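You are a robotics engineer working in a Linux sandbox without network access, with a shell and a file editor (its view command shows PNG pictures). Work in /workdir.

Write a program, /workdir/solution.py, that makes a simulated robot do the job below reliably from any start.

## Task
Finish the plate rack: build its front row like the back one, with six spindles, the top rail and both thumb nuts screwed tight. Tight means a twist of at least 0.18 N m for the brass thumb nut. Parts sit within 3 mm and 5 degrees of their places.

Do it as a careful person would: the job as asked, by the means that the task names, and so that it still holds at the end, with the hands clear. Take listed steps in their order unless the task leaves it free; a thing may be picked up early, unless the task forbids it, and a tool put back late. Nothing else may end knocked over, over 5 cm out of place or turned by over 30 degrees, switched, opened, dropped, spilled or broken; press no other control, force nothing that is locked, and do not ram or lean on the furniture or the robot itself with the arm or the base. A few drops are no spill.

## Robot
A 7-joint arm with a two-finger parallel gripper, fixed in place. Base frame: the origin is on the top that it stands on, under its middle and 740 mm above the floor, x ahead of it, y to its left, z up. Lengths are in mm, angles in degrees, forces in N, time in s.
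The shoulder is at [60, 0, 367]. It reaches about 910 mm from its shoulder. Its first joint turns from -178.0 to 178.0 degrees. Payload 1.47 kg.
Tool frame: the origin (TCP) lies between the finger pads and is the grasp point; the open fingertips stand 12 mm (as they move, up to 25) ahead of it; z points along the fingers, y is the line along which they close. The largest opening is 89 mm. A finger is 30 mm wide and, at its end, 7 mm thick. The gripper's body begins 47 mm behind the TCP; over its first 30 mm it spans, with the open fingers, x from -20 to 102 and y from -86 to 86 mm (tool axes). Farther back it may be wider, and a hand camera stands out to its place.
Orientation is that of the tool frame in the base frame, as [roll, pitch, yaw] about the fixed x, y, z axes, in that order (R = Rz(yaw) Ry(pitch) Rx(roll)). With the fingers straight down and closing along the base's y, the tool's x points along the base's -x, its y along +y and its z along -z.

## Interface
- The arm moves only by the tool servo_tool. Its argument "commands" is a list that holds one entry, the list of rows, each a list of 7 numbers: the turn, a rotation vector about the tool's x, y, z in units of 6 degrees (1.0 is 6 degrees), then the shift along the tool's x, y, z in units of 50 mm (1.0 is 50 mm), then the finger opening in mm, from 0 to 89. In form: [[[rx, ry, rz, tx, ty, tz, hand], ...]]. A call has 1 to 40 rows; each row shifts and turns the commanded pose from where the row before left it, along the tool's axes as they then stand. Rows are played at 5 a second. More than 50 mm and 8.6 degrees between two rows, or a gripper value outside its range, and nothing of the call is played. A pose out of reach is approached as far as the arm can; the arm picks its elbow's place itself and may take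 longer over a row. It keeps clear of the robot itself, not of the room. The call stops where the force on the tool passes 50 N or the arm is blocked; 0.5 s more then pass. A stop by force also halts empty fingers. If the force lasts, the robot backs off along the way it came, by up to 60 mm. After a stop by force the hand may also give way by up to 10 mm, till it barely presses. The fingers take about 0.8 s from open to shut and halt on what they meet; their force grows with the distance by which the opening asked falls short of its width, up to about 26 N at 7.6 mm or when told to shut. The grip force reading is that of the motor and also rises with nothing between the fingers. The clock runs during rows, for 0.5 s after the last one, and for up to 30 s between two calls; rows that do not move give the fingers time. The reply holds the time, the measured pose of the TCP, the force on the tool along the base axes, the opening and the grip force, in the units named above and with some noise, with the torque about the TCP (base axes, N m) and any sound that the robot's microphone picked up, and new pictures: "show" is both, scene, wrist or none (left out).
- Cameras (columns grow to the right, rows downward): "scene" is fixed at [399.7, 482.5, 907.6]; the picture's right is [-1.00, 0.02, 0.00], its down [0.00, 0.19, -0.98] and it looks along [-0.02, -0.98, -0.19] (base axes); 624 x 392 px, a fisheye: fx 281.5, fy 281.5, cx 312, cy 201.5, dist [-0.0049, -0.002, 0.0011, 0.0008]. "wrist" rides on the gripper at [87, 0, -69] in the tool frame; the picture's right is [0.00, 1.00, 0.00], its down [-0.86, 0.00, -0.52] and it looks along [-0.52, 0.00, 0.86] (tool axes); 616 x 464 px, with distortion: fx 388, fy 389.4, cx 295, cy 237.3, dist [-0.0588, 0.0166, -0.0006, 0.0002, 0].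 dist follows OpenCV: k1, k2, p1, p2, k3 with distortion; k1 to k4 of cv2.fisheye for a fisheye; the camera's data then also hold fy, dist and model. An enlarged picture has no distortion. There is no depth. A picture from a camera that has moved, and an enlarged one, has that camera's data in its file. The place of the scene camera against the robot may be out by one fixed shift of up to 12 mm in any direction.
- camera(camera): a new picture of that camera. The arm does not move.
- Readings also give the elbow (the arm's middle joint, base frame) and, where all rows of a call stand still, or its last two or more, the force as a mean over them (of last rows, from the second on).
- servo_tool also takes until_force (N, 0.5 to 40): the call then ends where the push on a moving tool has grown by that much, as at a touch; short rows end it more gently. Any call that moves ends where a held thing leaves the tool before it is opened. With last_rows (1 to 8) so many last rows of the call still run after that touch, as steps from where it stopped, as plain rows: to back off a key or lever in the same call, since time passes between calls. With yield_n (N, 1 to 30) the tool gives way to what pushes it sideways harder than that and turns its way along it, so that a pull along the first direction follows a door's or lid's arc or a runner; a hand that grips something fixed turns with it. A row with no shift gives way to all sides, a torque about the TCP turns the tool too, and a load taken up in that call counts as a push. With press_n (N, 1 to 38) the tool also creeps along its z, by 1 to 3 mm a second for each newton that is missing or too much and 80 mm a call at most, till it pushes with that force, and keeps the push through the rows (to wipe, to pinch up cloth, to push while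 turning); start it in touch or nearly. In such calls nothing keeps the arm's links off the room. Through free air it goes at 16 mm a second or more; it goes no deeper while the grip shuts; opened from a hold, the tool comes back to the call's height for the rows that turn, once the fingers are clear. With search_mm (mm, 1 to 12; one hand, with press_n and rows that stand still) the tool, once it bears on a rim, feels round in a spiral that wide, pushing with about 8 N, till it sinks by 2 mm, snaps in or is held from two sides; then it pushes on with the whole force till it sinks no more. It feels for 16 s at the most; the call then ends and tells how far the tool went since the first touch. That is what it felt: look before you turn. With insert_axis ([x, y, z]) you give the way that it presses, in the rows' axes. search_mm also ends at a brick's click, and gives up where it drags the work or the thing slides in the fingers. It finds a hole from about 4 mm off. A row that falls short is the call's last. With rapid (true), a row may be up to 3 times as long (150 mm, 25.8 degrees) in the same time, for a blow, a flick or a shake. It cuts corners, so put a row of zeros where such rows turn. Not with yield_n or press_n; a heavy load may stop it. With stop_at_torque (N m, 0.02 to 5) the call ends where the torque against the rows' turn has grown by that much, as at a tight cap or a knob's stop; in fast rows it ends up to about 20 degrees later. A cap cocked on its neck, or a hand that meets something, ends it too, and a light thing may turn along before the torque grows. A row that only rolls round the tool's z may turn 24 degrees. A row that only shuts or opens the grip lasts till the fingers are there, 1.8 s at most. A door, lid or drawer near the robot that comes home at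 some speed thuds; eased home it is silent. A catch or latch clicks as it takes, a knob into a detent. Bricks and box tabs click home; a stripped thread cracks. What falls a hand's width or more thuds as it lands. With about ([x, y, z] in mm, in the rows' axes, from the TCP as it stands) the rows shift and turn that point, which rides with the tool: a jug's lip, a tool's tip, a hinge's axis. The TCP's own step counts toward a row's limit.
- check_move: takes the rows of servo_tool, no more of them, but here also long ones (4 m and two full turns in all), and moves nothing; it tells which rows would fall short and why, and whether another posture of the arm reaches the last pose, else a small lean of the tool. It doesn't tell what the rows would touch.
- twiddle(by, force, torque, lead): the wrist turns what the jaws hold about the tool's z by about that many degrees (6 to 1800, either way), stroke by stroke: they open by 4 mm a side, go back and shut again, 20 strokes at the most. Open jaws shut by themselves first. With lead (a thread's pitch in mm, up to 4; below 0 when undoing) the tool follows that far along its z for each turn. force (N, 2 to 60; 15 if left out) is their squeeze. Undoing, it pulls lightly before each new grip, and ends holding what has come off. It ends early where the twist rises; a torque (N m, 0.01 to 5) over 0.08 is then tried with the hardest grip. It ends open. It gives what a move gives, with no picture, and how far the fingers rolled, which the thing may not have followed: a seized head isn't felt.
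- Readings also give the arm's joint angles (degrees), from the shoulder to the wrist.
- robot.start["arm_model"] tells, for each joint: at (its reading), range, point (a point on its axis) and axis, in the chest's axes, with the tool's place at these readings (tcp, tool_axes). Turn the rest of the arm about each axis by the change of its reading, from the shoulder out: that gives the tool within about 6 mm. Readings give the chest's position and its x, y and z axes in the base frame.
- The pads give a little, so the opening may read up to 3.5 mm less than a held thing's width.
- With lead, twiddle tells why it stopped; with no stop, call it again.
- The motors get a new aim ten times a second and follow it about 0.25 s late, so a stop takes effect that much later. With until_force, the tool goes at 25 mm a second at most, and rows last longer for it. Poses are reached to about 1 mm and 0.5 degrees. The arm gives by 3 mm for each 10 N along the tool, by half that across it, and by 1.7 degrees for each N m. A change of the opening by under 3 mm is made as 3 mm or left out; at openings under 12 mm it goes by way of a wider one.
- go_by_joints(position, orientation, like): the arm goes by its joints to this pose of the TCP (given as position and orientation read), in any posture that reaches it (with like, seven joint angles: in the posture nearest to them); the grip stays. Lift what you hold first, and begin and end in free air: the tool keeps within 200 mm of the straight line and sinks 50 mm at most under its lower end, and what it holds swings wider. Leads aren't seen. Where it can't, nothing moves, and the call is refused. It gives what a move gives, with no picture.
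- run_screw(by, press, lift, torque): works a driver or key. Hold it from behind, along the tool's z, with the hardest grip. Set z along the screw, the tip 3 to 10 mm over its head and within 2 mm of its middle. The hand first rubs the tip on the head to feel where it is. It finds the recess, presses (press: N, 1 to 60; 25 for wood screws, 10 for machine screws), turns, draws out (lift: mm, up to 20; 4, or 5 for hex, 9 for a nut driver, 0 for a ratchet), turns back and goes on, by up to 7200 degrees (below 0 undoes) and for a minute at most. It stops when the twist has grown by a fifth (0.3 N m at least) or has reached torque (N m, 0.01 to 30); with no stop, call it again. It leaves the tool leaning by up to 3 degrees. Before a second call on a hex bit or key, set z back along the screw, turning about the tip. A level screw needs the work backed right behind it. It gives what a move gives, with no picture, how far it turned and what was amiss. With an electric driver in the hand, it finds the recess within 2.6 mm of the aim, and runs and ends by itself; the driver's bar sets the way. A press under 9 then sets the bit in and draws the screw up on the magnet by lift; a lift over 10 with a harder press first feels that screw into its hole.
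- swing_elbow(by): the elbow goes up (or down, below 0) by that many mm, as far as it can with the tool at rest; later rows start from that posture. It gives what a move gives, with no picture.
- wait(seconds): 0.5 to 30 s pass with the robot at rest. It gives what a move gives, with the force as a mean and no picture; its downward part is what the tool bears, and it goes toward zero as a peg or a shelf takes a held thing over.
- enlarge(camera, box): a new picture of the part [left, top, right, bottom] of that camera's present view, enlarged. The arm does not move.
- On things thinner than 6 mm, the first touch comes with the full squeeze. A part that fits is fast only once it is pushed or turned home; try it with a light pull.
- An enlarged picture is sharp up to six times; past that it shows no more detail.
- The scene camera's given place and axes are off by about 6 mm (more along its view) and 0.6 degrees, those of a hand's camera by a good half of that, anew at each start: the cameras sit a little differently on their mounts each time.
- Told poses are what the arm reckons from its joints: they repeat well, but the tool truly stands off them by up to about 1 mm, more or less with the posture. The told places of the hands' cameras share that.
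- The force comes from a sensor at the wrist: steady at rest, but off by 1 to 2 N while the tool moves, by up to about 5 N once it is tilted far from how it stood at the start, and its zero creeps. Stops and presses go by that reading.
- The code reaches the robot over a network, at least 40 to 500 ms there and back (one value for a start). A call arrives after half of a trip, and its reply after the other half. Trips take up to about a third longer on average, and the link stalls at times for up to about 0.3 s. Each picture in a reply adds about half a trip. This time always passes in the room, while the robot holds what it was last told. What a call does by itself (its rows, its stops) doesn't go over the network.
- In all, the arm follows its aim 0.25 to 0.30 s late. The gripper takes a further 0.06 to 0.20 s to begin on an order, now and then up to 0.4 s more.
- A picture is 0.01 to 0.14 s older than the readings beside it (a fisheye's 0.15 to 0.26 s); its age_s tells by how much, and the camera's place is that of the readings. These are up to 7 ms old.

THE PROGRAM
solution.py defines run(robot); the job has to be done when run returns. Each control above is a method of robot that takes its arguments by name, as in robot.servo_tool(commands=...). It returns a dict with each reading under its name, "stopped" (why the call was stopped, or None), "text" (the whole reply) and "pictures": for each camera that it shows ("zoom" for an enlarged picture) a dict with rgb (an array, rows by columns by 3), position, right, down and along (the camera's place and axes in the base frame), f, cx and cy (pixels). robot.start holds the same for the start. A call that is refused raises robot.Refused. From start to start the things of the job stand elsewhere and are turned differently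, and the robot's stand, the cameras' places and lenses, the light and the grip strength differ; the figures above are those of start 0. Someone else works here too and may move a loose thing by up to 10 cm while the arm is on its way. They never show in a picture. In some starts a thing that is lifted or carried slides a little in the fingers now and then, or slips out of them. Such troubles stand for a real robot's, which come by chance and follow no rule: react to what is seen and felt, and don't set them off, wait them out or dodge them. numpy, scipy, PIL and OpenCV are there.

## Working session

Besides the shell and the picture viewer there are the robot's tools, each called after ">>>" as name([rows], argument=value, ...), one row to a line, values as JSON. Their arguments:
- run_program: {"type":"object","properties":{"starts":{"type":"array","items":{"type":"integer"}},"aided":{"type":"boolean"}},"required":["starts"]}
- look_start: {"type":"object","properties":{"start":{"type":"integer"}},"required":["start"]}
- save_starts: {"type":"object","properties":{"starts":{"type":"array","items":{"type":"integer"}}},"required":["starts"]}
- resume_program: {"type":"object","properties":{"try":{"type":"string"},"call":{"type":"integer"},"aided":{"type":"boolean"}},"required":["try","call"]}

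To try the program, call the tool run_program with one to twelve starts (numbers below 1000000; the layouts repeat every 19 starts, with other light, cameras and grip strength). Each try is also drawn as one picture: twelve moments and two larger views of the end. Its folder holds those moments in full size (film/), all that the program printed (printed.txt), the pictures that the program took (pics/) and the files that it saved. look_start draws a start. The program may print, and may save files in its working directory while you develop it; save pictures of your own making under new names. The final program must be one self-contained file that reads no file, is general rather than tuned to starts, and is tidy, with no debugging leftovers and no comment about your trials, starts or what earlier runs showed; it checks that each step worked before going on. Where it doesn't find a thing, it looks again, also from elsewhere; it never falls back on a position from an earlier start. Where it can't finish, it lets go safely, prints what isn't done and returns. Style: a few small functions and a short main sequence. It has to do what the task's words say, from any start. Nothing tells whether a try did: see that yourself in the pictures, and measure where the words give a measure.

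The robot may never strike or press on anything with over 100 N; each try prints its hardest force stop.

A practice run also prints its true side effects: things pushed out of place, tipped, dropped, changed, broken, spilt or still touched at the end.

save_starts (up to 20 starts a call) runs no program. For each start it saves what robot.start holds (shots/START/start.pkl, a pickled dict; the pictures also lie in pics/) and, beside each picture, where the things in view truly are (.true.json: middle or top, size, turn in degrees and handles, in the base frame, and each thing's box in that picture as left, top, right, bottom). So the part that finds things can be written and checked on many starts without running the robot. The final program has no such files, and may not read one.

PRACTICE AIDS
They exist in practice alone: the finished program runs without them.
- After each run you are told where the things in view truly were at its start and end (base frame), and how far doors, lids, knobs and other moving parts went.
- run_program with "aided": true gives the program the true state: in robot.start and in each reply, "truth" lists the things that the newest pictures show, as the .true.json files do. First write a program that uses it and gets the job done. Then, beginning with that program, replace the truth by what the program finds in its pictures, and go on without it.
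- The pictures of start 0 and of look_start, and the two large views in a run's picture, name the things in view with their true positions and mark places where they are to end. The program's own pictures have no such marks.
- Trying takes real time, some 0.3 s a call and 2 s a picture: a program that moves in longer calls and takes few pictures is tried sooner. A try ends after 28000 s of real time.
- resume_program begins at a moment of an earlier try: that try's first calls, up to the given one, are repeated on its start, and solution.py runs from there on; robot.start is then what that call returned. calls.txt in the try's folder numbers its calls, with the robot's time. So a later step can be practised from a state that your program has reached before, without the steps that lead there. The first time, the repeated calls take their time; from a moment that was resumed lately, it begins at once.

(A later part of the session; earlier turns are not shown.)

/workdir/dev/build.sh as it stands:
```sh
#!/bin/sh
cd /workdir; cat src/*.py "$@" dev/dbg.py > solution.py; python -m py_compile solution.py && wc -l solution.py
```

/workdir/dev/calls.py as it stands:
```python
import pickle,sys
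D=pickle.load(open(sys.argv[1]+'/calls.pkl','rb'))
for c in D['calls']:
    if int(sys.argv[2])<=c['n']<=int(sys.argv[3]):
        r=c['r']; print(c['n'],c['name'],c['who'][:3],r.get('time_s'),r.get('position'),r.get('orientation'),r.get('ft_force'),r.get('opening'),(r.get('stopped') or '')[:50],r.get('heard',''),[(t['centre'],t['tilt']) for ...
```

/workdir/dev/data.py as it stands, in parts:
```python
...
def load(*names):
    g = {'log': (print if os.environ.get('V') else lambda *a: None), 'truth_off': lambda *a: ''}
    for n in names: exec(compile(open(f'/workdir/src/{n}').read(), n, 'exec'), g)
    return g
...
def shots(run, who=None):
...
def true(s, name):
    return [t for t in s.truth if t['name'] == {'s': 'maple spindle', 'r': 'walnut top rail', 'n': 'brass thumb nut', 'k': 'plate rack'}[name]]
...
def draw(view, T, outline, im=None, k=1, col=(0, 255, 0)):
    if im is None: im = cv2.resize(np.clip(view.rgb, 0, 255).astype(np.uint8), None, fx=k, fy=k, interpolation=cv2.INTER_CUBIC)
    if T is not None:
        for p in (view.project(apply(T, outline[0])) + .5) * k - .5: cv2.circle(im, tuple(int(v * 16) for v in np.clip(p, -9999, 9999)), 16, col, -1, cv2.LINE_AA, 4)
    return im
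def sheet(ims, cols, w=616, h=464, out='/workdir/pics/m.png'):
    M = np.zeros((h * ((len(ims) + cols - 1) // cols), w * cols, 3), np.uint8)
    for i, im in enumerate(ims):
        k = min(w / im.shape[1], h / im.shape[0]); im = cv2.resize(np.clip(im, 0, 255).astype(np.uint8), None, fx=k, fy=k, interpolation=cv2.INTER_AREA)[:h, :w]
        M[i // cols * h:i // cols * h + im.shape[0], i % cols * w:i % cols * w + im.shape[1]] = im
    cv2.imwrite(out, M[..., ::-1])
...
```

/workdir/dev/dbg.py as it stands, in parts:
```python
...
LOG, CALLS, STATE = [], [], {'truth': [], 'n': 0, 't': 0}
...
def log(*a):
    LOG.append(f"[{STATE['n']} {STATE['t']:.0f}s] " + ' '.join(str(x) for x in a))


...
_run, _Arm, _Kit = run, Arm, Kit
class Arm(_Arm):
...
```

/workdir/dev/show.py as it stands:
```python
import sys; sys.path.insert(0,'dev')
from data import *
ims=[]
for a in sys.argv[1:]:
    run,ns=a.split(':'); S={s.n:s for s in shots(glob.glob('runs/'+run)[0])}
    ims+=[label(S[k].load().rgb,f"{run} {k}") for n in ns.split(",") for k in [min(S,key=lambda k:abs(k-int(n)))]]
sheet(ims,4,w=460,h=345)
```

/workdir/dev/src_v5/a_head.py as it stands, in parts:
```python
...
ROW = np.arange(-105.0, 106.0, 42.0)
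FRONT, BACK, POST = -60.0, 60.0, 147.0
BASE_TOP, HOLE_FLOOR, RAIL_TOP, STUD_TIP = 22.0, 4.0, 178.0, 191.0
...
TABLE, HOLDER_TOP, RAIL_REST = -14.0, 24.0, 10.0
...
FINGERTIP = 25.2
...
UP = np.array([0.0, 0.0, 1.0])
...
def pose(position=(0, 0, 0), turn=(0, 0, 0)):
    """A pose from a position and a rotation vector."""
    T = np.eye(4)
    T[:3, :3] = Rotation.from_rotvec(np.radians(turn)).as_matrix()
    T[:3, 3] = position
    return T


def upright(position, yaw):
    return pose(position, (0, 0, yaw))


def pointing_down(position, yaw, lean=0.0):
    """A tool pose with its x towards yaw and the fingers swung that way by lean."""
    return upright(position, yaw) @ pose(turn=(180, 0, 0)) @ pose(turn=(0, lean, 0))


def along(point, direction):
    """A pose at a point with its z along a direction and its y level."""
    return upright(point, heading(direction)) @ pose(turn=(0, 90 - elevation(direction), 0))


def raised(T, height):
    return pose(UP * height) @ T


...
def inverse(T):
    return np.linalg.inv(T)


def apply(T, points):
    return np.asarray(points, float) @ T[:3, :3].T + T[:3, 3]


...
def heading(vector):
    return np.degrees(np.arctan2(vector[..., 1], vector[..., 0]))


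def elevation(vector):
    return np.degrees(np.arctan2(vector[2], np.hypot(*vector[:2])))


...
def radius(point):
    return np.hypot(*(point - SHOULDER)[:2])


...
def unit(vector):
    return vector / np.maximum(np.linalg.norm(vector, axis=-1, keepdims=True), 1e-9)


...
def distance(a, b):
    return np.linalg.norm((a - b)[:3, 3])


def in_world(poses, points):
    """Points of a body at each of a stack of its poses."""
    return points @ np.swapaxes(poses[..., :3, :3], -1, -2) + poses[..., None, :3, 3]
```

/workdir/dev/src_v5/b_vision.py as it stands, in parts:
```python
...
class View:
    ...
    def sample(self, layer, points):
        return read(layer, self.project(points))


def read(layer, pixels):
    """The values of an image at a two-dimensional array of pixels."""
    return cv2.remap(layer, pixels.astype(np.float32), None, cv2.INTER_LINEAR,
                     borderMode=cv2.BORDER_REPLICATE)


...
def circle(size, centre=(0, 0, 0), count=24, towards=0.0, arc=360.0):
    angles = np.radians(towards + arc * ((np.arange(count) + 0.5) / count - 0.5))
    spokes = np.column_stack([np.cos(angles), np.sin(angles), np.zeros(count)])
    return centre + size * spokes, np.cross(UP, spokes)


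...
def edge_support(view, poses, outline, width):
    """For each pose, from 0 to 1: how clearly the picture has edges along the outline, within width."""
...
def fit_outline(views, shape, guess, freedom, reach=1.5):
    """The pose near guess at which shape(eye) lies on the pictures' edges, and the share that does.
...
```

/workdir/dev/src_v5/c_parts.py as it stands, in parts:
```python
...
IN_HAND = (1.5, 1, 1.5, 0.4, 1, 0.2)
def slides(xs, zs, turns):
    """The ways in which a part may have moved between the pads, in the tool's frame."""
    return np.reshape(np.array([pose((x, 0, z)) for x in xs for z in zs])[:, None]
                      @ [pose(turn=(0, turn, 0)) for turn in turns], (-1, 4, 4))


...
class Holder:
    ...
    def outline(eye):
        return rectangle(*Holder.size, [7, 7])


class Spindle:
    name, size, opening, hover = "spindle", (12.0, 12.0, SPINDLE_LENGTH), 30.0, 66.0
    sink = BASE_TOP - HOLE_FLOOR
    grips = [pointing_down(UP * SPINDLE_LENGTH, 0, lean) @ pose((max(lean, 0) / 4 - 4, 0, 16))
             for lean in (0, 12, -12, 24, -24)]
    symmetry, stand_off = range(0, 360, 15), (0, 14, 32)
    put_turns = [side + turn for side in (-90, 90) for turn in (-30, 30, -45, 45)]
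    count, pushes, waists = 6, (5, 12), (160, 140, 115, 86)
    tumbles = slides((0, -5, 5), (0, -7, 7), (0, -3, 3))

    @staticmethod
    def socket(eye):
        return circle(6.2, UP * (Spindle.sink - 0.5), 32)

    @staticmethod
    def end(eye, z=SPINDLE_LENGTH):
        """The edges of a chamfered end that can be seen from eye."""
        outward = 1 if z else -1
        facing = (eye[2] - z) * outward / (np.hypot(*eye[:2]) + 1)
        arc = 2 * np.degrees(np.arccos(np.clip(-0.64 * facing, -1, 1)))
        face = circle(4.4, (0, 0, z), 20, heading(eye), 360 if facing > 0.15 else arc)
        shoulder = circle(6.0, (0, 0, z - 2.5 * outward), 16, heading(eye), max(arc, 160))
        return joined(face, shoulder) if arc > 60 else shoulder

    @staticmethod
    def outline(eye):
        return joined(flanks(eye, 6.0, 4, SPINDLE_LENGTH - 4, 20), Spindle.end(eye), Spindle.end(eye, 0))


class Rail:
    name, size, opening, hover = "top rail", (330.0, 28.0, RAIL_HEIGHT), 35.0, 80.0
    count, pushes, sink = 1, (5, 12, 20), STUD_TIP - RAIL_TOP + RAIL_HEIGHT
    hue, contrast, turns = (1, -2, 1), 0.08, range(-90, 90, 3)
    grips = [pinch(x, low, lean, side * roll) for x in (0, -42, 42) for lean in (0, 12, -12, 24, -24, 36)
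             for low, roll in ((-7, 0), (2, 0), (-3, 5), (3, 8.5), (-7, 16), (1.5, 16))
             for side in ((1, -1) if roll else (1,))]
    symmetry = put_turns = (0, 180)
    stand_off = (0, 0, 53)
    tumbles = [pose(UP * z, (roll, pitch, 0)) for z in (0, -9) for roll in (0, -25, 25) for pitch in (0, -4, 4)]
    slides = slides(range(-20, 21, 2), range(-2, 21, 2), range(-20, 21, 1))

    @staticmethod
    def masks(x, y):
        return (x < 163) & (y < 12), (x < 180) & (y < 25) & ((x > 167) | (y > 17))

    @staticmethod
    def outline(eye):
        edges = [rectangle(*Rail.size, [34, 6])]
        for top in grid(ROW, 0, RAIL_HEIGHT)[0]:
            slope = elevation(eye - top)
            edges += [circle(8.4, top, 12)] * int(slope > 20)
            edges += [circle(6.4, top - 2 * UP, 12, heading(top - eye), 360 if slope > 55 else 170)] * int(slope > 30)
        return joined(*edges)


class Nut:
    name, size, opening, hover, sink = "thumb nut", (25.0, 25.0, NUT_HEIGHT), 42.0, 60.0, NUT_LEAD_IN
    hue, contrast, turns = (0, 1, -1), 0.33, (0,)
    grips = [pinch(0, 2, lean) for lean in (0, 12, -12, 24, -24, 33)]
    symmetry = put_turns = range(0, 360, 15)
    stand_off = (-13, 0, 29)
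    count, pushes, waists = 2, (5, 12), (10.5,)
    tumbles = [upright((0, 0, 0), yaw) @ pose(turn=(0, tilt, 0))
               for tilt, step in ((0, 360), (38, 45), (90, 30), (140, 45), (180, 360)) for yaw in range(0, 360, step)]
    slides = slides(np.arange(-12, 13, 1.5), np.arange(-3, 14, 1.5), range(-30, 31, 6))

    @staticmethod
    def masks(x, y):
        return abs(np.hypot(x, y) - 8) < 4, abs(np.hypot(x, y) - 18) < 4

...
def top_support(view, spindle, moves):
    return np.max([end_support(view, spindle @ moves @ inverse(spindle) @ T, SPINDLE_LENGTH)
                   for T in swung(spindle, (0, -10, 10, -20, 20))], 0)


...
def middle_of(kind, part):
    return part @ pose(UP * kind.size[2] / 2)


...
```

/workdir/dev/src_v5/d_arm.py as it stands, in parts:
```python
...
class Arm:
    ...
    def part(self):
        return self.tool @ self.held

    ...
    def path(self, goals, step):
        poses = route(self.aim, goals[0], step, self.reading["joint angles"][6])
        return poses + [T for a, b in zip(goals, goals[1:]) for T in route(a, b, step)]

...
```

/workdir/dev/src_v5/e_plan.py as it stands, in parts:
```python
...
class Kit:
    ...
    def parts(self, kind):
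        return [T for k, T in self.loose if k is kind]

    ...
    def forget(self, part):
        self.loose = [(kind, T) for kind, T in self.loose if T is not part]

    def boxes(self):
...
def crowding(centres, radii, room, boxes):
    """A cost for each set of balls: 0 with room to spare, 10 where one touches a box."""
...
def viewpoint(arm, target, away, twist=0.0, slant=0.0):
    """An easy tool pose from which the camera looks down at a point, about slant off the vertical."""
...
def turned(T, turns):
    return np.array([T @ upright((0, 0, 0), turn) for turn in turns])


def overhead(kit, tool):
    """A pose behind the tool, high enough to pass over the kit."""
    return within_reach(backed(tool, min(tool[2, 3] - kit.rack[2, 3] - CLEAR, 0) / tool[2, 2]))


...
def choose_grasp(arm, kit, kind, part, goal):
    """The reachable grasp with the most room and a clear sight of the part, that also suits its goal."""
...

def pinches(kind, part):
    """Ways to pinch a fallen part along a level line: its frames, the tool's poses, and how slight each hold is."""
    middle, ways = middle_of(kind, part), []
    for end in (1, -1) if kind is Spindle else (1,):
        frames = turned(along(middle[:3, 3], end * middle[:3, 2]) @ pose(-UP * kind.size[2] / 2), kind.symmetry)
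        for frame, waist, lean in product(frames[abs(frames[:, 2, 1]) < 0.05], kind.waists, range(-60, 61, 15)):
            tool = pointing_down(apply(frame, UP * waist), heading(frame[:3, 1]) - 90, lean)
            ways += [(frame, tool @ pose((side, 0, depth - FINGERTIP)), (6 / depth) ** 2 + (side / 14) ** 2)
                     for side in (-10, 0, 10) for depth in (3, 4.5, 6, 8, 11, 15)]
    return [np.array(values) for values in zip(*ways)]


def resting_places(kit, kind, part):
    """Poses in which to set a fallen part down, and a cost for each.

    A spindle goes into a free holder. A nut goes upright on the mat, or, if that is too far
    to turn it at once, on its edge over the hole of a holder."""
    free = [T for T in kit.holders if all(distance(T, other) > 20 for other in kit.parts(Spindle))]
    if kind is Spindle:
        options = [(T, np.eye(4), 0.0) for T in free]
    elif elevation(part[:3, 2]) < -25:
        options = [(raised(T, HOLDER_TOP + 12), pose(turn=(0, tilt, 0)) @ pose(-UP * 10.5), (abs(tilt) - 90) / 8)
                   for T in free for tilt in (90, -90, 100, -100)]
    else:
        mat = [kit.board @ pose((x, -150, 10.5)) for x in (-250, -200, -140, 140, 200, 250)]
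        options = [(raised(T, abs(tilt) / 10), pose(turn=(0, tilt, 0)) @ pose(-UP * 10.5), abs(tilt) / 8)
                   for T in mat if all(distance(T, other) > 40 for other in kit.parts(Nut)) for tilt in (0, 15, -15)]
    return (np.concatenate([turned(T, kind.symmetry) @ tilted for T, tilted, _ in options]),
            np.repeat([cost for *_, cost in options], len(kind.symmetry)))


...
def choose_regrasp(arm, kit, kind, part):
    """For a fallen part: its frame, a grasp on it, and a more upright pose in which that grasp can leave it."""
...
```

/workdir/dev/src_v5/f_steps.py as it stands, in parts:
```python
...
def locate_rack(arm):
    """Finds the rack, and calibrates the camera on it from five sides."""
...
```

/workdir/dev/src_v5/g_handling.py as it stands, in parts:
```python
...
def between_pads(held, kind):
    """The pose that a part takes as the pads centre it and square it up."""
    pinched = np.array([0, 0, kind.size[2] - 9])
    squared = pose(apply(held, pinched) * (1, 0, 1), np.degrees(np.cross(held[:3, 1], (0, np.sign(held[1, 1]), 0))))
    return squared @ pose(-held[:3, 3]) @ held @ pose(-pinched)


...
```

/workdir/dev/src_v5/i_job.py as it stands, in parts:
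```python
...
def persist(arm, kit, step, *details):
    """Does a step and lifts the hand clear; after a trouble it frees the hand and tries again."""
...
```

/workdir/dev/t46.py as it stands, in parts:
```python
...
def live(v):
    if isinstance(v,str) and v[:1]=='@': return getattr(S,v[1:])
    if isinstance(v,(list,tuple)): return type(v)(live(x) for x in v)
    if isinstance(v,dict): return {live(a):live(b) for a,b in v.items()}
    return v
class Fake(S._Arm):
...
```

```bash
cd /workdir && python - <<'E'
import re
p='src/e_plan.py'; s=open(p).read()
a=s.index("def pinches("); b=s.index("def resting_places(")
s=s[:a]+'''def pinches(kind, part):
    """Ways to pinch a fallen part: its frames, the tool's poses, and how slight each hold is."""
    middle, ways = middle_of(kind, part), []
    for end in (1, -1) if kind is Spindle else (1,):
        base = middle if kind is Rail else along(middle[:3, 3], end * middle[:3, 2])
        frames = turned(base @ pose(-UP * kind.size[2] / 2), kind.symmetry)
        for frame, waist, lean, roll in product(frames[abs(frames[:, 2, 1]) < 0.55], kind.waists,
                                                range(-60, 61, 15), (0, -12, 12) if kind is Rail else (0,)):
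            roll += elevation(frame[:3, 1])
            tool = pointing_down(apply(frame, waist), heading(frame[:3, 1]) - 90, lean, roll)
            ways += [(frame, tool @ pose((side, 0, depth - FINGERTIP)),
                      (6 / depth) ** 2 + (side / 14) ** 2 + (roll / 25) ** 2 + (waist[0] / 70) ** 2)
                     for side in (-10, 0, 10) for depth in (3, 4.5, 6, 8, 11, 15)]
    return [np.array(values) for values in zip(*ways)]


'''+s[b:]
s=s.replace('''    A spindle goes into a free holder. A nut goes upright on the mat, or, if that is too far
    to turn it at once, on its edge over the hole of a holder."""''','''    A spindle goes into a free holder and the rail on its supports. A nut goes upright on the mat,
    or, if that is too far to turn it at once, on its edge over the hole of a holder."""''')
s=s.replace('''    elif elevation(part[:3, 2]) < -25:
        options''','''    elif kind is Rail:
        options = [(kit.board @ pose((0, -155, RAIL_REST + abs(tilt) / 4)), pose(turn=(tilt, 0, 0)), abs(tilt) / 8)
                   for tilt in (0, 15, -15)]
    elif elevation(part[:3, 2]) < -25:
        options''')
open(p,'w').write(s)
p='src/a_head.py'; s=open(p).read()
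s=s.replace('''def pointing_down(position, yaw, lean=0.0):
    """A tool pose with its x towards yaw and the fingers swung that way by lean."""
    return upright(position, yaw) @ pose(turn=(180, 0, 0)) @ pose(turn=(0, lean, 0))''','''def pointing_down(position, yaw, lean=0.0, roll=0.0):
    """A tool pose with its x towards yaw and the fingers swung that way by lean, and sideways by roll."""
    return upright(position, yaw) @ pose(turn=(180 + roll, 0, 0)) @ pose(turn=(0, lean, 0))''')
open(p,'w').write(s)
p='src/c_parts.py'; s=open(p).read()
s=s.replace("count, pushes, waists = 6, (5, 12), (160, 140, 115, 86)","count, pushes, waists = 6, (5, 12), [UP * z for z in (160, 140, 115, 86)]")
s=s.replace("count, pushes, waists = 2, (5, 12), (10.5,)","count, pushes, waists = 2, (5, 12), [UP * 10.5]")
s=s.replace("    stand_off = (0, 0, 53)\n","    stand_off, waists = (0, 0, 53), [(x, 0, 13) for x in range(-150, 151, 50)]\n")
open(p,'w').write(s)
E
dev/build.sh
cat > dev/t47.py <<'E'
"""coverage of the regrasp planner on plausible landing poses"""
import sys; sys.path.insert(0,'/workdir/dev'); from t46 import *
LAY={}
for d in sorted(glob.glob('/workdir/runs/0[23]*/calls.pkl')):
    st=int(d.split('start')[1].split('/')[0])
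    if int(d.split('/')[-2][:3])>=22 and st%19 not in LAY: LAY[st%19]=d
def layout(k,cache={}):
    if k not in cache:
        D=pickle.load(open(LAY[k],'rb')); cs=[c for c in D['calls'] if c.get('kit') and c['kit'].get('holders') and 'joint angles' in c['r']]
        cache[k]=(cs[0],D['mount'])
    c,m=cache[k]; kit=S._Kit(c['kit']['rack']); st=live(c['kit'])
    kit.board,kit.holders,kit.loose=st['board'],st['holders'],list(st['loose'])
    arm=Fake(c,m); arm.aim=overhead(kit,viewpoint(arm,kit.rack[:3,3],340)); return arm,kit
def free(kit,kind,T,r):
    pts=apply(T,np.linspace((0,0,r),(0,0,kind.size[2]-r),20)); return crowding(pts,r-.6,.1,kit.boxes())==0
def spindle_case(rng,k):
    arm,kit=layout(k); n=rng.integers(0,6); order=(2,1,0,3,4,5)
    for i in range(n+1):
        x=ROW[order[i]]; ps=kit.parts(Spindle)
        if ps: kit.forget(min(ps,key=lambda T:distance(T,kit.rack@pose((np.sign(x)*500,-10,0)))))
        if i<n: kit.fitted.append((Spindle,pose((x,FRONT,HOLE_FLOOR))))
    side=np.sign(ROW[order[n]])
    while True:
        u=rng.uniform()
        if u<.6: c,a=(side*rng.uniform(-60,150),rng.uniform(-45,45),28),rng.normal(0,15)
        elif u<.8: c,a=(side*rng.uniform(178,215),rng.uniform(-90,70),6),rng.normal(90,15)
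        else: c,a=(side*rng.uniform(0,160),rng.uniform(-80,60),28),rng.uniform(0,180)
        T=kit.rack@upright(c,a)@pose(turn=(0,90,0))@pose(-UP*86)
        if free(kit,Spindle,T,6): return arm,kit,T,(n,np.round(c).tolist(),round(a))
def nut_case(rng,k):
    arm,kit=layout(k); side=rng.choice([-1,1])
    kit.loose=[(Nut,T) for T in kit.parts(Nut) if apply(inverse(kit.rack),T[:3,3])[0]>0 and side<0]
    kit.fitted+=[(Spindle,pose((x,FRONT,HOLE_FLOOR))) for x in ROW]+[(Rail,pose((0,FRONT,160)))]
    while True:
        c=np.array([side*rng.uniform(120,290),rng.uniform(-190,-20),8.]); c[2]+=22*(abs(c[0])<165 and c[1]>-80)
        tilt=rng.choice([0,180],p=[.65,.35]); T=kit.rack@pose(c,(tilt,0,0))@pose(-UP*8)
        if crowding(apply(T,circle(12.5,UP*8)[0]),0,.1,kit.boxes())==0: return arm,kit,T,(c.round().tolist(),int(tilt))
if __name__=='__main__':
    kind={'s':Spindle,'n':Nut}[sys.argv[1]]; ok=0; N=range(int(sys.argv[2]),int(sys.argv[3])); t=time.time()
    for i in N:
        rng=np.random.default_rng(i); k=sorted(LAY)[i%len(LAY)]
        arm,kit,T,info=(spindle_case if kind is Spindle else nut_case)(rng,k)
        if kind is Nut and info[1]==0:
            arm.opening=42
            try: choose_grasp(arm,kit,Nut,T,kit.rack@pose((np.sign(info[0][0])*POST,FRONT,184))); ok+=1; continue
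            except Trouble: pass
        arm.opening=kind.size[1]+11
        try: choose_regrasp(arm,kit,kind,T); ok+=1
        except Trouble: print(i,'layout',k,info,'r',radius(T[:3,3]).round(),S.LOG[-1],flush=True)
    print(ok,'of',len(N),len(LAY),'layouts',round((time.time()-t)/len(N),1),'s each')
E
export OMP_NUM_THREADS=1 OPENBLAS_NUM_THREADS=1; (timeout 550 python dev/t47.py s 0 38 > /tmp/s.txt 2>&1 &  timeout 550 python dev/t47.py n 0 76 > /tmp/n.txt 2>&1; wait); cat /tmp/s.txt /tmp/n.txt
```

```text
1648 solution.py
2 layout 2 (np.int64(5), [185.0, -81.0, 6.0], 94) r 128.0 [0 0s] regrasp options 1 3
8 layout 8 (np.int64(4), [32.0, -11.0, 28.0], 14) r 305.0 [0 0s] regrasp options 0 0
9 layout 9 (np.int64(2), [-67.0, 25.0, 28.0], 17) r 637.0 [0 0s] regrasp options 0 0
14 layout 14 (np.int64(0), [-88.0, 32.0, 28.0], -5) r 681.0 [0 0s] regrasp options 0 0
15 layout 15 (np.int64(5), [91.0, -14.0, 28.0], -22) r 519.0 [0 0s] regrasp options 0 0
18 layout 18 (np.int64(5), [75.0, 7.0, 28.0], 24) r 302.0 [0 0s] regrasp options 0 0
20 layout 1 (np.int64(5), [-34.0, 2.0, 28.0], 6) r 510.0 [0 0s] regrasp options 0 0
22 layout 3 (np.int64(4), [-41.0, 14.0, 28.0], 22) r 615.0 [0 0s] regrasp options 0 0
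24 layout 5 (np.int64(2), [-61.0, 1.0, 28.0], -5) r 595.0 [0 0s] regrasp options 4 12
25 layout 6 (np.int64(3), [-15.0, -12.0, 28.0], 0) r 577.0 [0 0s] regrasp options 82 216
26 layout 7 (np.int64(5), [-46.0, 19.0, 28.0], 20) r 567.0 [0 0s] regrasp options 0 0
30 layout 11 (np.int64(0), [41.0, 8.0, 28.0], -4) r 563.0 [0 0s] regrasp options 0 0
31 layout 12 (np.int64(3), [81.0, -2.0, 28.0], 12) r 547.0 [0 0s] regrasp options 50 132
32 layout 13 (np.int64(5), [19.0, -16.0, 28.0], -10) r 575.0 [0 0s] regrasp options 0 0
35 layout 16 (np.int64(0), [-35.0, 37.0, 28.0], -9) r 621.0 [0 0s] regrasp options 0 0
23 of 38 19 layouts 3.0 s each
2 layout 2 ([129.0, -143.0, 8.0], 180) r 153.0 [0 0s] regrasp options 25 17
11 layout 11 ([-145.0, -32.0, 30.0], 0) r 615.0 [0 0s] regrasp options 0 0
12 layout 12 ([179.0, -151.0, 8.0], 180) r 729.0 [0 0s] regrasp options 59 27
13 layout 13 ([133.0, -29.0, 30.0], 0) r 422.0 [0 0s] regrasp options 0 0
21 layout 2 ([-139.0, -27.0, 30.0], 180) r 403.0 [0 0s] regrasp options 0 0
35 layout 16 ([-198.0, -31.0, 8.0], 180) r 649.0 [0 0s] regrasp options 3 1
36 layout 17 ([-188.0, -38.0, 8.0], 0) r 680.0 [0 0s] regrasp options 0 0
45 layout 7 ([207.0, -58.0, 8.0], 180) r 297.0 [0 0s] regrasp options 13 5
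56 layout 18 ([-123.0, -23.0, 30.0], 180) r 383.0 [0 0s] regrasp options 0 0
69 layout 12 ([-210.0, -43.0, 8.0], 180) r 568.0 [0 0s] regrasp options 3 0
74 layout 17 ([-209.0, -75.0, 8.0], 180) r 682.0 [0 0s] regrasp options 0 0
65 of 76 19 layouts 1.2 s each
```

```bash
cd /workdir && python dev/calls.py runs/030_start46 40 53 | cut -c1-170; rm -f pics/m.png; python dev/show.py '030_start46:43,45,47,48,50,52'; python - <<'E'
import pickle,sys,numpy as np
sys.path.insert(0,'/workdir'); from solution import *
D=pickle.load(open('/workdir/runs/030_start46/calls.pkl','rb'))
for c in D['calls']:
    if 40<=c['n']<=53 and c['r'].get('truth'):
        R=inverse(c['kit']['rack']); t=[t for t in c['r']['truth'] if 'spindle' in t['name']]
        t=min(t,key=lambda t:np.linalg.norm(np.array(t['centre'][:2])-c['r'].get('position',[340,300])[:2]))
        print(c['n'],c['name'],apply(R,t['centre']).round(1),t['tilt'],apply(R,c['r']['position']).round(1) if 'position' in c['r'] else '',c['r'].get('ft_force'))
E
```

```text
40 servo_tool ['play', 'move', 'place'] 74.9 [336.4, 346.2, 221.5] [-179.9, 11.8, 45.4] [0.0, -0.3, 0.1] 30.5   []
41 servo_tool ['play', 'move', 'place'] 76.4 [335.9, 347.3, 222.5] [-179.9, 11.7, 45.4] [0.1, -0.3, 0.0] 30.5   []
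42 servo_tool ['play', 'move', 'place'] 77.9 [336.5, 346.2, 221.4] [-179.9, 11.8, 45.4] [0.1, -0.3, 0.1] 30.5   []
43 servo_tool ['play', 'feel_down', 'close_on'] 81.0 [336.1, 346.2, 170.7] [-179.9, 11.8, 45.4] [0.1, -0.3, 0.2] 30.5   []
44 servo_tool ['play', 'grip', 'close_on'] 82.7 [336.1, 346.2, 170.7] [-179.9, 11.8, 45.4] [0.2, -0.2, 0.2] 12.0   []
45 enlarge ['zoom', 'see_gap', 'carry_spindle'] None None None None None   []
46 servo_tool ['play', 'move', 'lift'] 85.2 [336.3, 346.3, 207.2] [-179.9, 11.8, 45.4] [0.0, -0.2, 0.1] 11.5   []
47 enlarge ['zoom', 'see_gap', 'watch_spindle'] None None None None None   []
48 enlarge ['zoom', 'see_length', 'watch_spindle'] None None None None None   []
49 servo_tool ['play', 'move', 'lift'] 87.9 [336.2, 346.2, 218.9] [-179.9, 11.8, 45.4] [0.2, -0.2, -0.3] 11.5   []
50 enlarge ['zoom', 'see_gap', 'watch_spindle'] None None None None None   []
51 servo_tool ['play', 'move', 'carry_spindle'] 90.5 [340.0, 304.0, 218.6] [179.9, 12.2, 31.3] [-0.3, 0.4, -0.1] 12.5   [([345.0, 330.0, 113.0], 15)]
52 enlarge ['zoom', 'see_gap', 'watch_spindle'] None None None None None   [([345.0, 330.0, 113.0], 15)]
53 servo_tool ['play', 'move', 'carry_spindle'] 92.5 [347.7, 269.3, 217.7] [-179.7, 12.2, 31.3] [0.1, -0.4, 0.3] 0.0 stopped in row 4: the held thing left the tool; th  [
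40 servo_tool [-240.1   -3.5   86.3] 0 [-234.5   -9.2  207.8] [0.0, -0.3, 0.1]
41 servo_tool [-240.1   -3.5   86.3] 0 [-235.6   -9.6  208.8] [0.1, -0.3, 0.0]
42 servo_tool [-240.1   -3.5   86.3] 0 [-234.5   -9.1  207.7] [0.1, -0.3, 0.1]
43 servo_tool [-240.1   -3.5   86.3] 0 [-234.5   -9.5  157. ] [0.1, -0.3, 0.2]
44 servo_tool [-240.1   -3.5   86.3] 0 [-234.5   -9.5  157. ] [0.2, -0.2, 0.2]
45 enlarge [-240.1   -3.5   86.3] 0  None
46 servo_tool [-240.1   -3.5   86.3] 0 [-234.6   -9.3  193.5] [0.0, -0.2, 0.1]
47 enlarge [-240.1   -3.5   86.3] 0  None
48 enlarge [-240.1   -3.5   86.3] 0  None
49 servo_tool [-240.1   -3.5   97.3] 0 [-234.5   -9.4  205.2] [0.2, -0.2, -0.3]
50 enlarge [-240.1   -3.5   97.3] 0  None
51 servo_tool [-218.1   -0.9   99.3] 15 [-192.2   -6.4  204.9] [-0.3, 0.4, -0.1]
52 enlarge [-218.1   -0.9   99.3] 15  None
53 servo_tool [-212.1    1.    97.3] 21 [-157.4    0.7  204. ] [0.1, -0.4, 0.3]
```

View /workdir/pics/m.png

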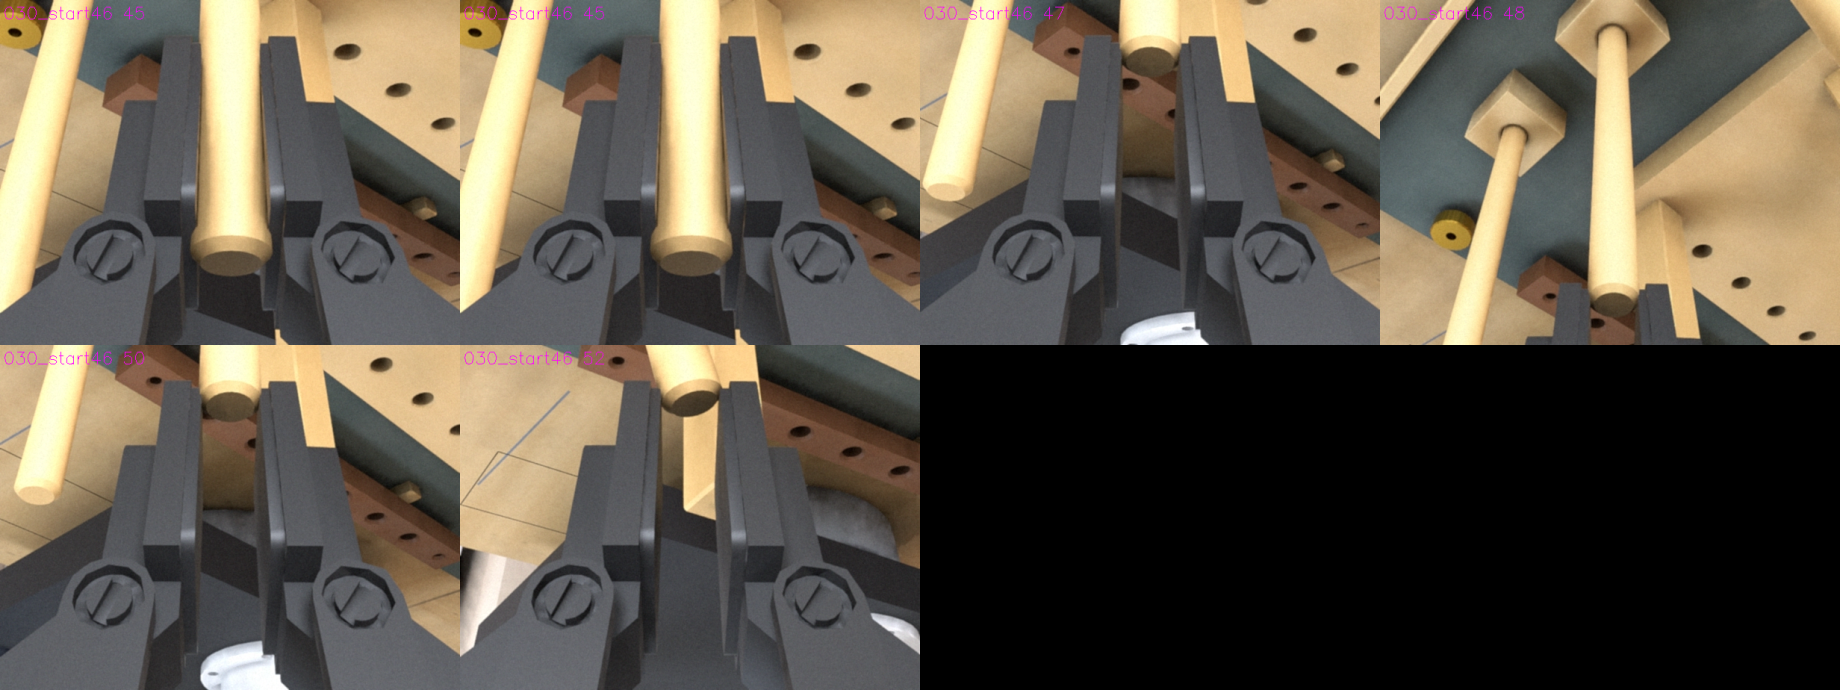

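```bash
cd /workdir && cat dev/data.py; cat > dev/t48.py <<'E'
import sys; sys.path.insert(0,'/workdir/dev'); from data import *
run='runs/030_start46'; Sh={s.n:s for s in shots(run)}
print(vars(Sh[47]).keys())
E
python dev/t48.py
```

```text
import pickle, glob, sys, os, time, numpy as np, cv2
np.set_printoptions(precision=2, suppress=True, linewidth=190)
def load(*names):
    g = {'log': (print if os.environ.get('V') else lambda *a: None), 'truth_off': lambda *a: ''}
    for n in names: exec(compile(open(f'/workdir/src/{n}').read(), n, 'exec'), g)
    return g
SRC = sorted(os.path.basename(f) for f in glob.glob('/workdir/src/*.py'))
G = load(*SRC); globals().update({k: v for k, v in G.items() if not k.startswith('__')})
class Shot: pass
def shots(run, who=None):
    D = pickle.load(open(f'{run}/calls.pkl', 'rb')); last = None; truth = []; out = []
    names = sorted((f for f in glob.glob(f'{run}/pics/*.png') if 'scene' not in f), key=lambda f: int(os.path.basename(f).split('_')[0]))
    ns = [c['n'] for c in D['calls'] if c['name'] != 'start' and set(c['pics']) - {'scene'}]
    files = dict(zip(ns[::-1], names[::-1]))
    for c in D['calls']:
        if 'position' in c['r']: last = c['r']
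        if c['r'].get('truth'): truth = c['r']['truth']
        for cam, p in c['pics'].items():
            if cam == 'scene' or c['name'] == 'start' or (who and not any(w in c['who'] for w in who)): continue
            s = Shot(); s.n, s.who, s.cam, s.r, s.truth, s.run = c['n'], c['who'], cam, last, truth, run
            s.file = files[c['n']]
            s.tool = pose(last['position']); s.tool[:3, :3] = Rotation.from_euler('xyz', last['orientation'], degrees=True).as_matrix()
            told = camera_pose(p); told[:3, 3] = (s.tool @ D['mount'])[:3, 3]
            s.load = lambda p=p, s=s, told=told: View(dict(p, rgb=cv2.imread(s.file)[..., ::-1]), told, D['correction'], s.r['opening'] if s.cam == 'wrist' else np.inf)
            out.append(s)
    return out
def true(s, name):
    return [t for t in s.truth if t['name'] == {'s': 'maple spindle', 'r': 'walnut top rail', 'n': 'brass thumb nut', 'k': 'plate rack'}[name]]
def foot(t): return upright((*t['centre'][:2], t['foot_top_z'][0]), t['yaw'])
def draw(view, T, outline, im=None, k=1, col=(0, 255, 0)):
    if im is None: im = cv2.resize(np.clip(view.rgb, 0, 255).astype(np.uint8), None, fx=k, fy=k, interpolation=cv2.INTER_CUBIC)
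    if T is not None:
        for p in (view.project(apply(T, outline[0])) + .5) * k - .5: cv2.circle(im, tuple(int(v * 16) for v in np.clip(p, -9999, 9999)), 16, col, -1, cv2.LINE_AA, 4)
    return im
def sheet(ims, cols, w=616, h=464, out='/workdir/pics/m.png'):
    M = np.zeros((h * ((len(ims) + cols - 1) // cols), w * cols, 3), np.uint8)
    for i, im in enumerate(ims):
        k = min(w / im.shape[1], h / im.shape[0]); im = cv2.resize(np.clip(im, 0, 255).astype(np.uint8), None, fx=k, fy=k, interpolation=cv2.INTER_AREA)[:h, :w]
        M[i // cols * h:i // cols * h + im.shape[0], i % cols * w:i % cols * w + im.shape[1]] = im
    cv2.imwrite(out, M[..., ::-1])
def label(im, t):
    im = np.ascontiguousarray(np.clip(im, 0, 255).astype(np.uint8)); cv2.putText(im, t, (4, int(im.shape[0] / 18)), 0, im.shape[0] / 600, (255, 0, 255), max(1, im.shape[0] // 250)); return im
dict_keys(['n', 'who', 'cam', 'r', 'truth', 'run', 'file', 'tool', 'load'])
```

```bash
cd /workdir && cat > dev/t48.py <<'E'
import sys; sys.path.insert(0,'/workdir/dev'); from data import *
run='runs/030_start46'; Sh={s.n:s for s in shots(run)}
def tr(s):
    t=min(true(s,'s'),key=lambda t:np.linalg.norm(np.array(t['centre'][:2])-s.tool[:2,3])); return t
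s0=Sh[45]; t=tr(s0); T0=upright((*t['centre'][:2],t['foot_top_z'][0]),heading(s0.tool[:3,1])+90)
held=between_pads(inverse(s0.tool)@T0,Spindle)
s=Sh[47]; v=s.load(); v2=Sh[48].load(); before=s.tool@held
zs=np.arange(-4,46,2.); 
for x in (-4,-2,0,2,4): print(x,(100*top_support(v,before,slides([x],-zs,[0]))).round())
print(zs)
mv=slides(range(-6,7,2),-np.arange(-4,46,.4),[0]); sup=top_support(v,before,mv); k=np.argmax(sup); print(mv[k][:3,3],sup[k])
tru=before@pose(-UP*36.3)
P=tru[None]; eye=apply(inverse(tru),v.eye)
side=6*unit(eye*(1,1,0))+UP*abs(172-np.arange(4.,20))[:,None]; col=v.sample(v.tint,in_world(P,side)); print((col[...,0]-col[...,2]).round(2),np.diff(col[...,0]).round(2),edge_support(v,P,Spindle.end(eye),.45))
for T in (before,before@pose(-UP*11),tru): print(fit_outline([v,v2],Spindle.outline,T,IN_HAND,1.2)[1])
sheet([draw(w,T,Spindle.outline(apply(inverse(T),w.eye))) for T in (before@pose(-UP*11),tru) for w in (v,v2)],4,460,345)
E
rm -f pics/m.png; python dev/t48.py
```

```text
-4 [ 0.  0.  0.  0.  0.  2. 14. 23. 25. 22. 20. 12. 12. 12. 10.  4.  2.  2.  3.  3. 14. 17. 17.  9. 12.]
-2 [ 0.  0.  0.  0.  1.  2. 24. 24. 24. 17. 12.  9.  9.  7.  3.  1.  2.  1.  1. 15. 18. 19. 10. 10. 12.]
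0 [ 0.  0.  0.  0.  1. 10. 25. 22. 25. 13. 18. 12. 10.  3.  3.  3.  3.  3. 13. 14. 18. 12. 10. 11. 13.]
2 [ 0.  0.  0.  1.  8. 21. 22. 22. 12. 15. 13. 15.  3.  2.  2.  1.  1. 14. 13. 15. 14. 12. 11. 12. 12.]
4 [ 0.  0.  0.  2. 17. 22. 21. 23. 15. 11. 10.  3.  5.  2.  3.  2. 12. 12. 12. 16. 11. 10. 13. 12. 11.]
[-4. -2.  0.  2.  4.  6.  8. 10. 12. 14. 16. 18. 20. 22. 24. 26. 28. 30. 32. 34. 36. 38. 40. 42. 44.]
[-2.   0.  -9.2] 0.2961132
[[0.13 0.13 0.15 0.15 0.15 0.15 0.14 0.14 0.14 0.14 0.14 0.14 0.14 0.14 0.14 0.14]] [[-0.01  0.   -0.    0.    0.   -0.    0.    0.    0.    0.    0.    0.    0.    0.   -0.  ]] [0.4]
0.5142249912316542
0.7083930625982584
0.6145315962277216
```

View /workdir/pics/m.png

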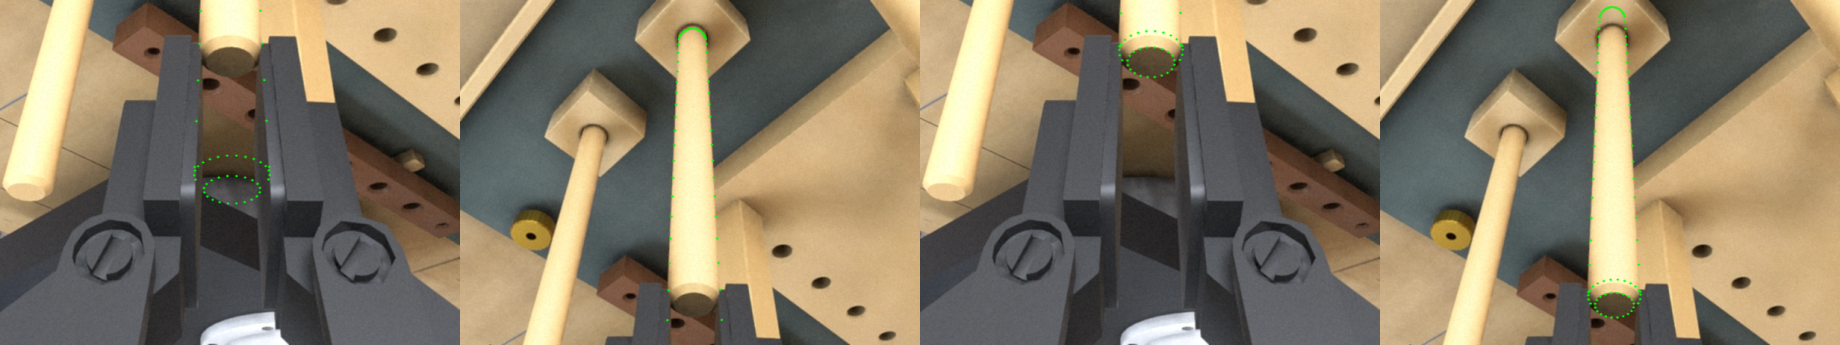

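```bash
cd /workdir && grep -l "follow_top" dev/t*.py; cat dev/exp_held.py | head -50; cat $(grep -l follow_top dev/t3*.py | tail -1) | head -50; ls runs | sed 's/_start.*//' | uniq -c | tail -14 | tr '\n' ' '
```

```text
dev/t21.py


RNG = np.random.default_rng(5)


def true_spindle(near):
    t = min((t for t in STATE['truth'] if t['name'] == 'maple spindle'), key=lambda t: np.linalg.norm(t['centre'] - apply(near, UP * 86)))
    return t


def measure_held(arm, kind, held):
    view, guess = arm.look(), arm.tool @ held
    views = [arm.zoom(view, apply(guess, point), size) for point, size in kind.details] or [view]
    seen, support = fit_outline(views, kind.outline, guess, (2, 1, 2, 0.4, 1, 0.2), 2.0)
    log('held', kind.name, round(support, 2), (inverse(guess) @ seen)[:3, 3], turn_of(inverse(guess) @ seen), truth_off(kind, seen))
    return view, inverse(arm.tool) @ seen if support > 0.45 else held


def fit_spindle(arm, kit, x):
    place = pose((x, FRONT, HOLE_FLOOR))
    goal = kit.rack @ place
    rng = np.random.default_rng(int(abs(kit.rack[0, 3] * 100 + x)))
    depth, lean, dx = (20, 0, -3) if rng.random() < 0.3 else (rng.uniform(-12, 20), rng.uniform(-22, 22), rng.uniform(-7, 5))
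    Spindle.grips = [pointing_down((dx, 0, SPINDLE_LENGTH - max(depth, 0)), 0, l) @ pose((0, 0, min(depth, 0))) for l in (lean, -lean, 24)]
    held = take(arm, kit, Spindle, nearest_loose(kit, Spindle, kit.rack @ pose((np.sign(x) * 500, -10, 0))), goal)
    log('GRIP', depth, lean, dx)
    goal, stand_off = choose_put(arm, kit, Spindle, held, goal), pose((0, 14, 32))
    arm.move(raised(arm.aim, 34), step=10)
    poses = arm.path(spindle_route(arm, kit, held, goal @ stand_off @ inverse(held)), 12)
    for T in [arm.aim] + poses[::-9][::-1]:
        arm.move(*[P for P in poses[:[id(Q) for Q in poses].index(id(T)) + 1][-9:]], step=12) if any(T is P for P in poses) else None
        arm.robot.enlarge(camera='wrist', box=[215, 260, 385, 464])
        STATE.setdefault('extra', {})[STATE['n']] = held
        arm.robot.enlarge(camera='wrist', box=[255, 50, 345, 290])
        log('carry', apply(inverse(kit.rack), (arm.tool @ held)[:3, 3]).round(), truth_off(Spindle, arm.tool @ held))
    seat(arm, kit, Spindle, held, goal, stand_off)
    arm.grip(26)
    kit.fitted.append((Spindle, place))
    rise(arm, kit)
      6 018       1 019       1 020       4 021       4 022       1 023       8 024       8 025       1 026       1 027       8 028       6 029       6 030       8 031 
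```

```bash
cd /workdir && cat > dev/exp_slid.py <<'E'


_close_on, _watch = close_on, watch_spindle
SLID = {'rng': None, 's': 0}


def close_on(arm, kind, part, grasp, extra=0.0):
    SLID['rng'] = SLID['rng'] or np.random.default_rng(int(arm.robot.start['pictures']['wrist']['f'] * 1e4))
    s = SLID['s'] = 0 if extra or kind is not Spindle else SLID['rng'].uniform(3, 36)
    _close_on(arm, kind, part, raised(grasp, s), extra)
    log('GRIP', round(s, 1))


def watch_spindle(arm):
    gap = _watch(arm)
    STATE.setdefault('extra', {})[STATE['n']] = (arm.held, SLID['s'], arm.slid)
    return gap


def run(robot):
    arm = Arm(robot)
    kit = locate_rack(arm)
    persist(arm, kit, take_stock)
    for k in (2, 1, 0, 3, 4, 5):
        persist(arm, kit, fit_spindle, ROW[k])
E
dev/build.sh dev/exp_slid.py
```

```text
1673 solution.py
```

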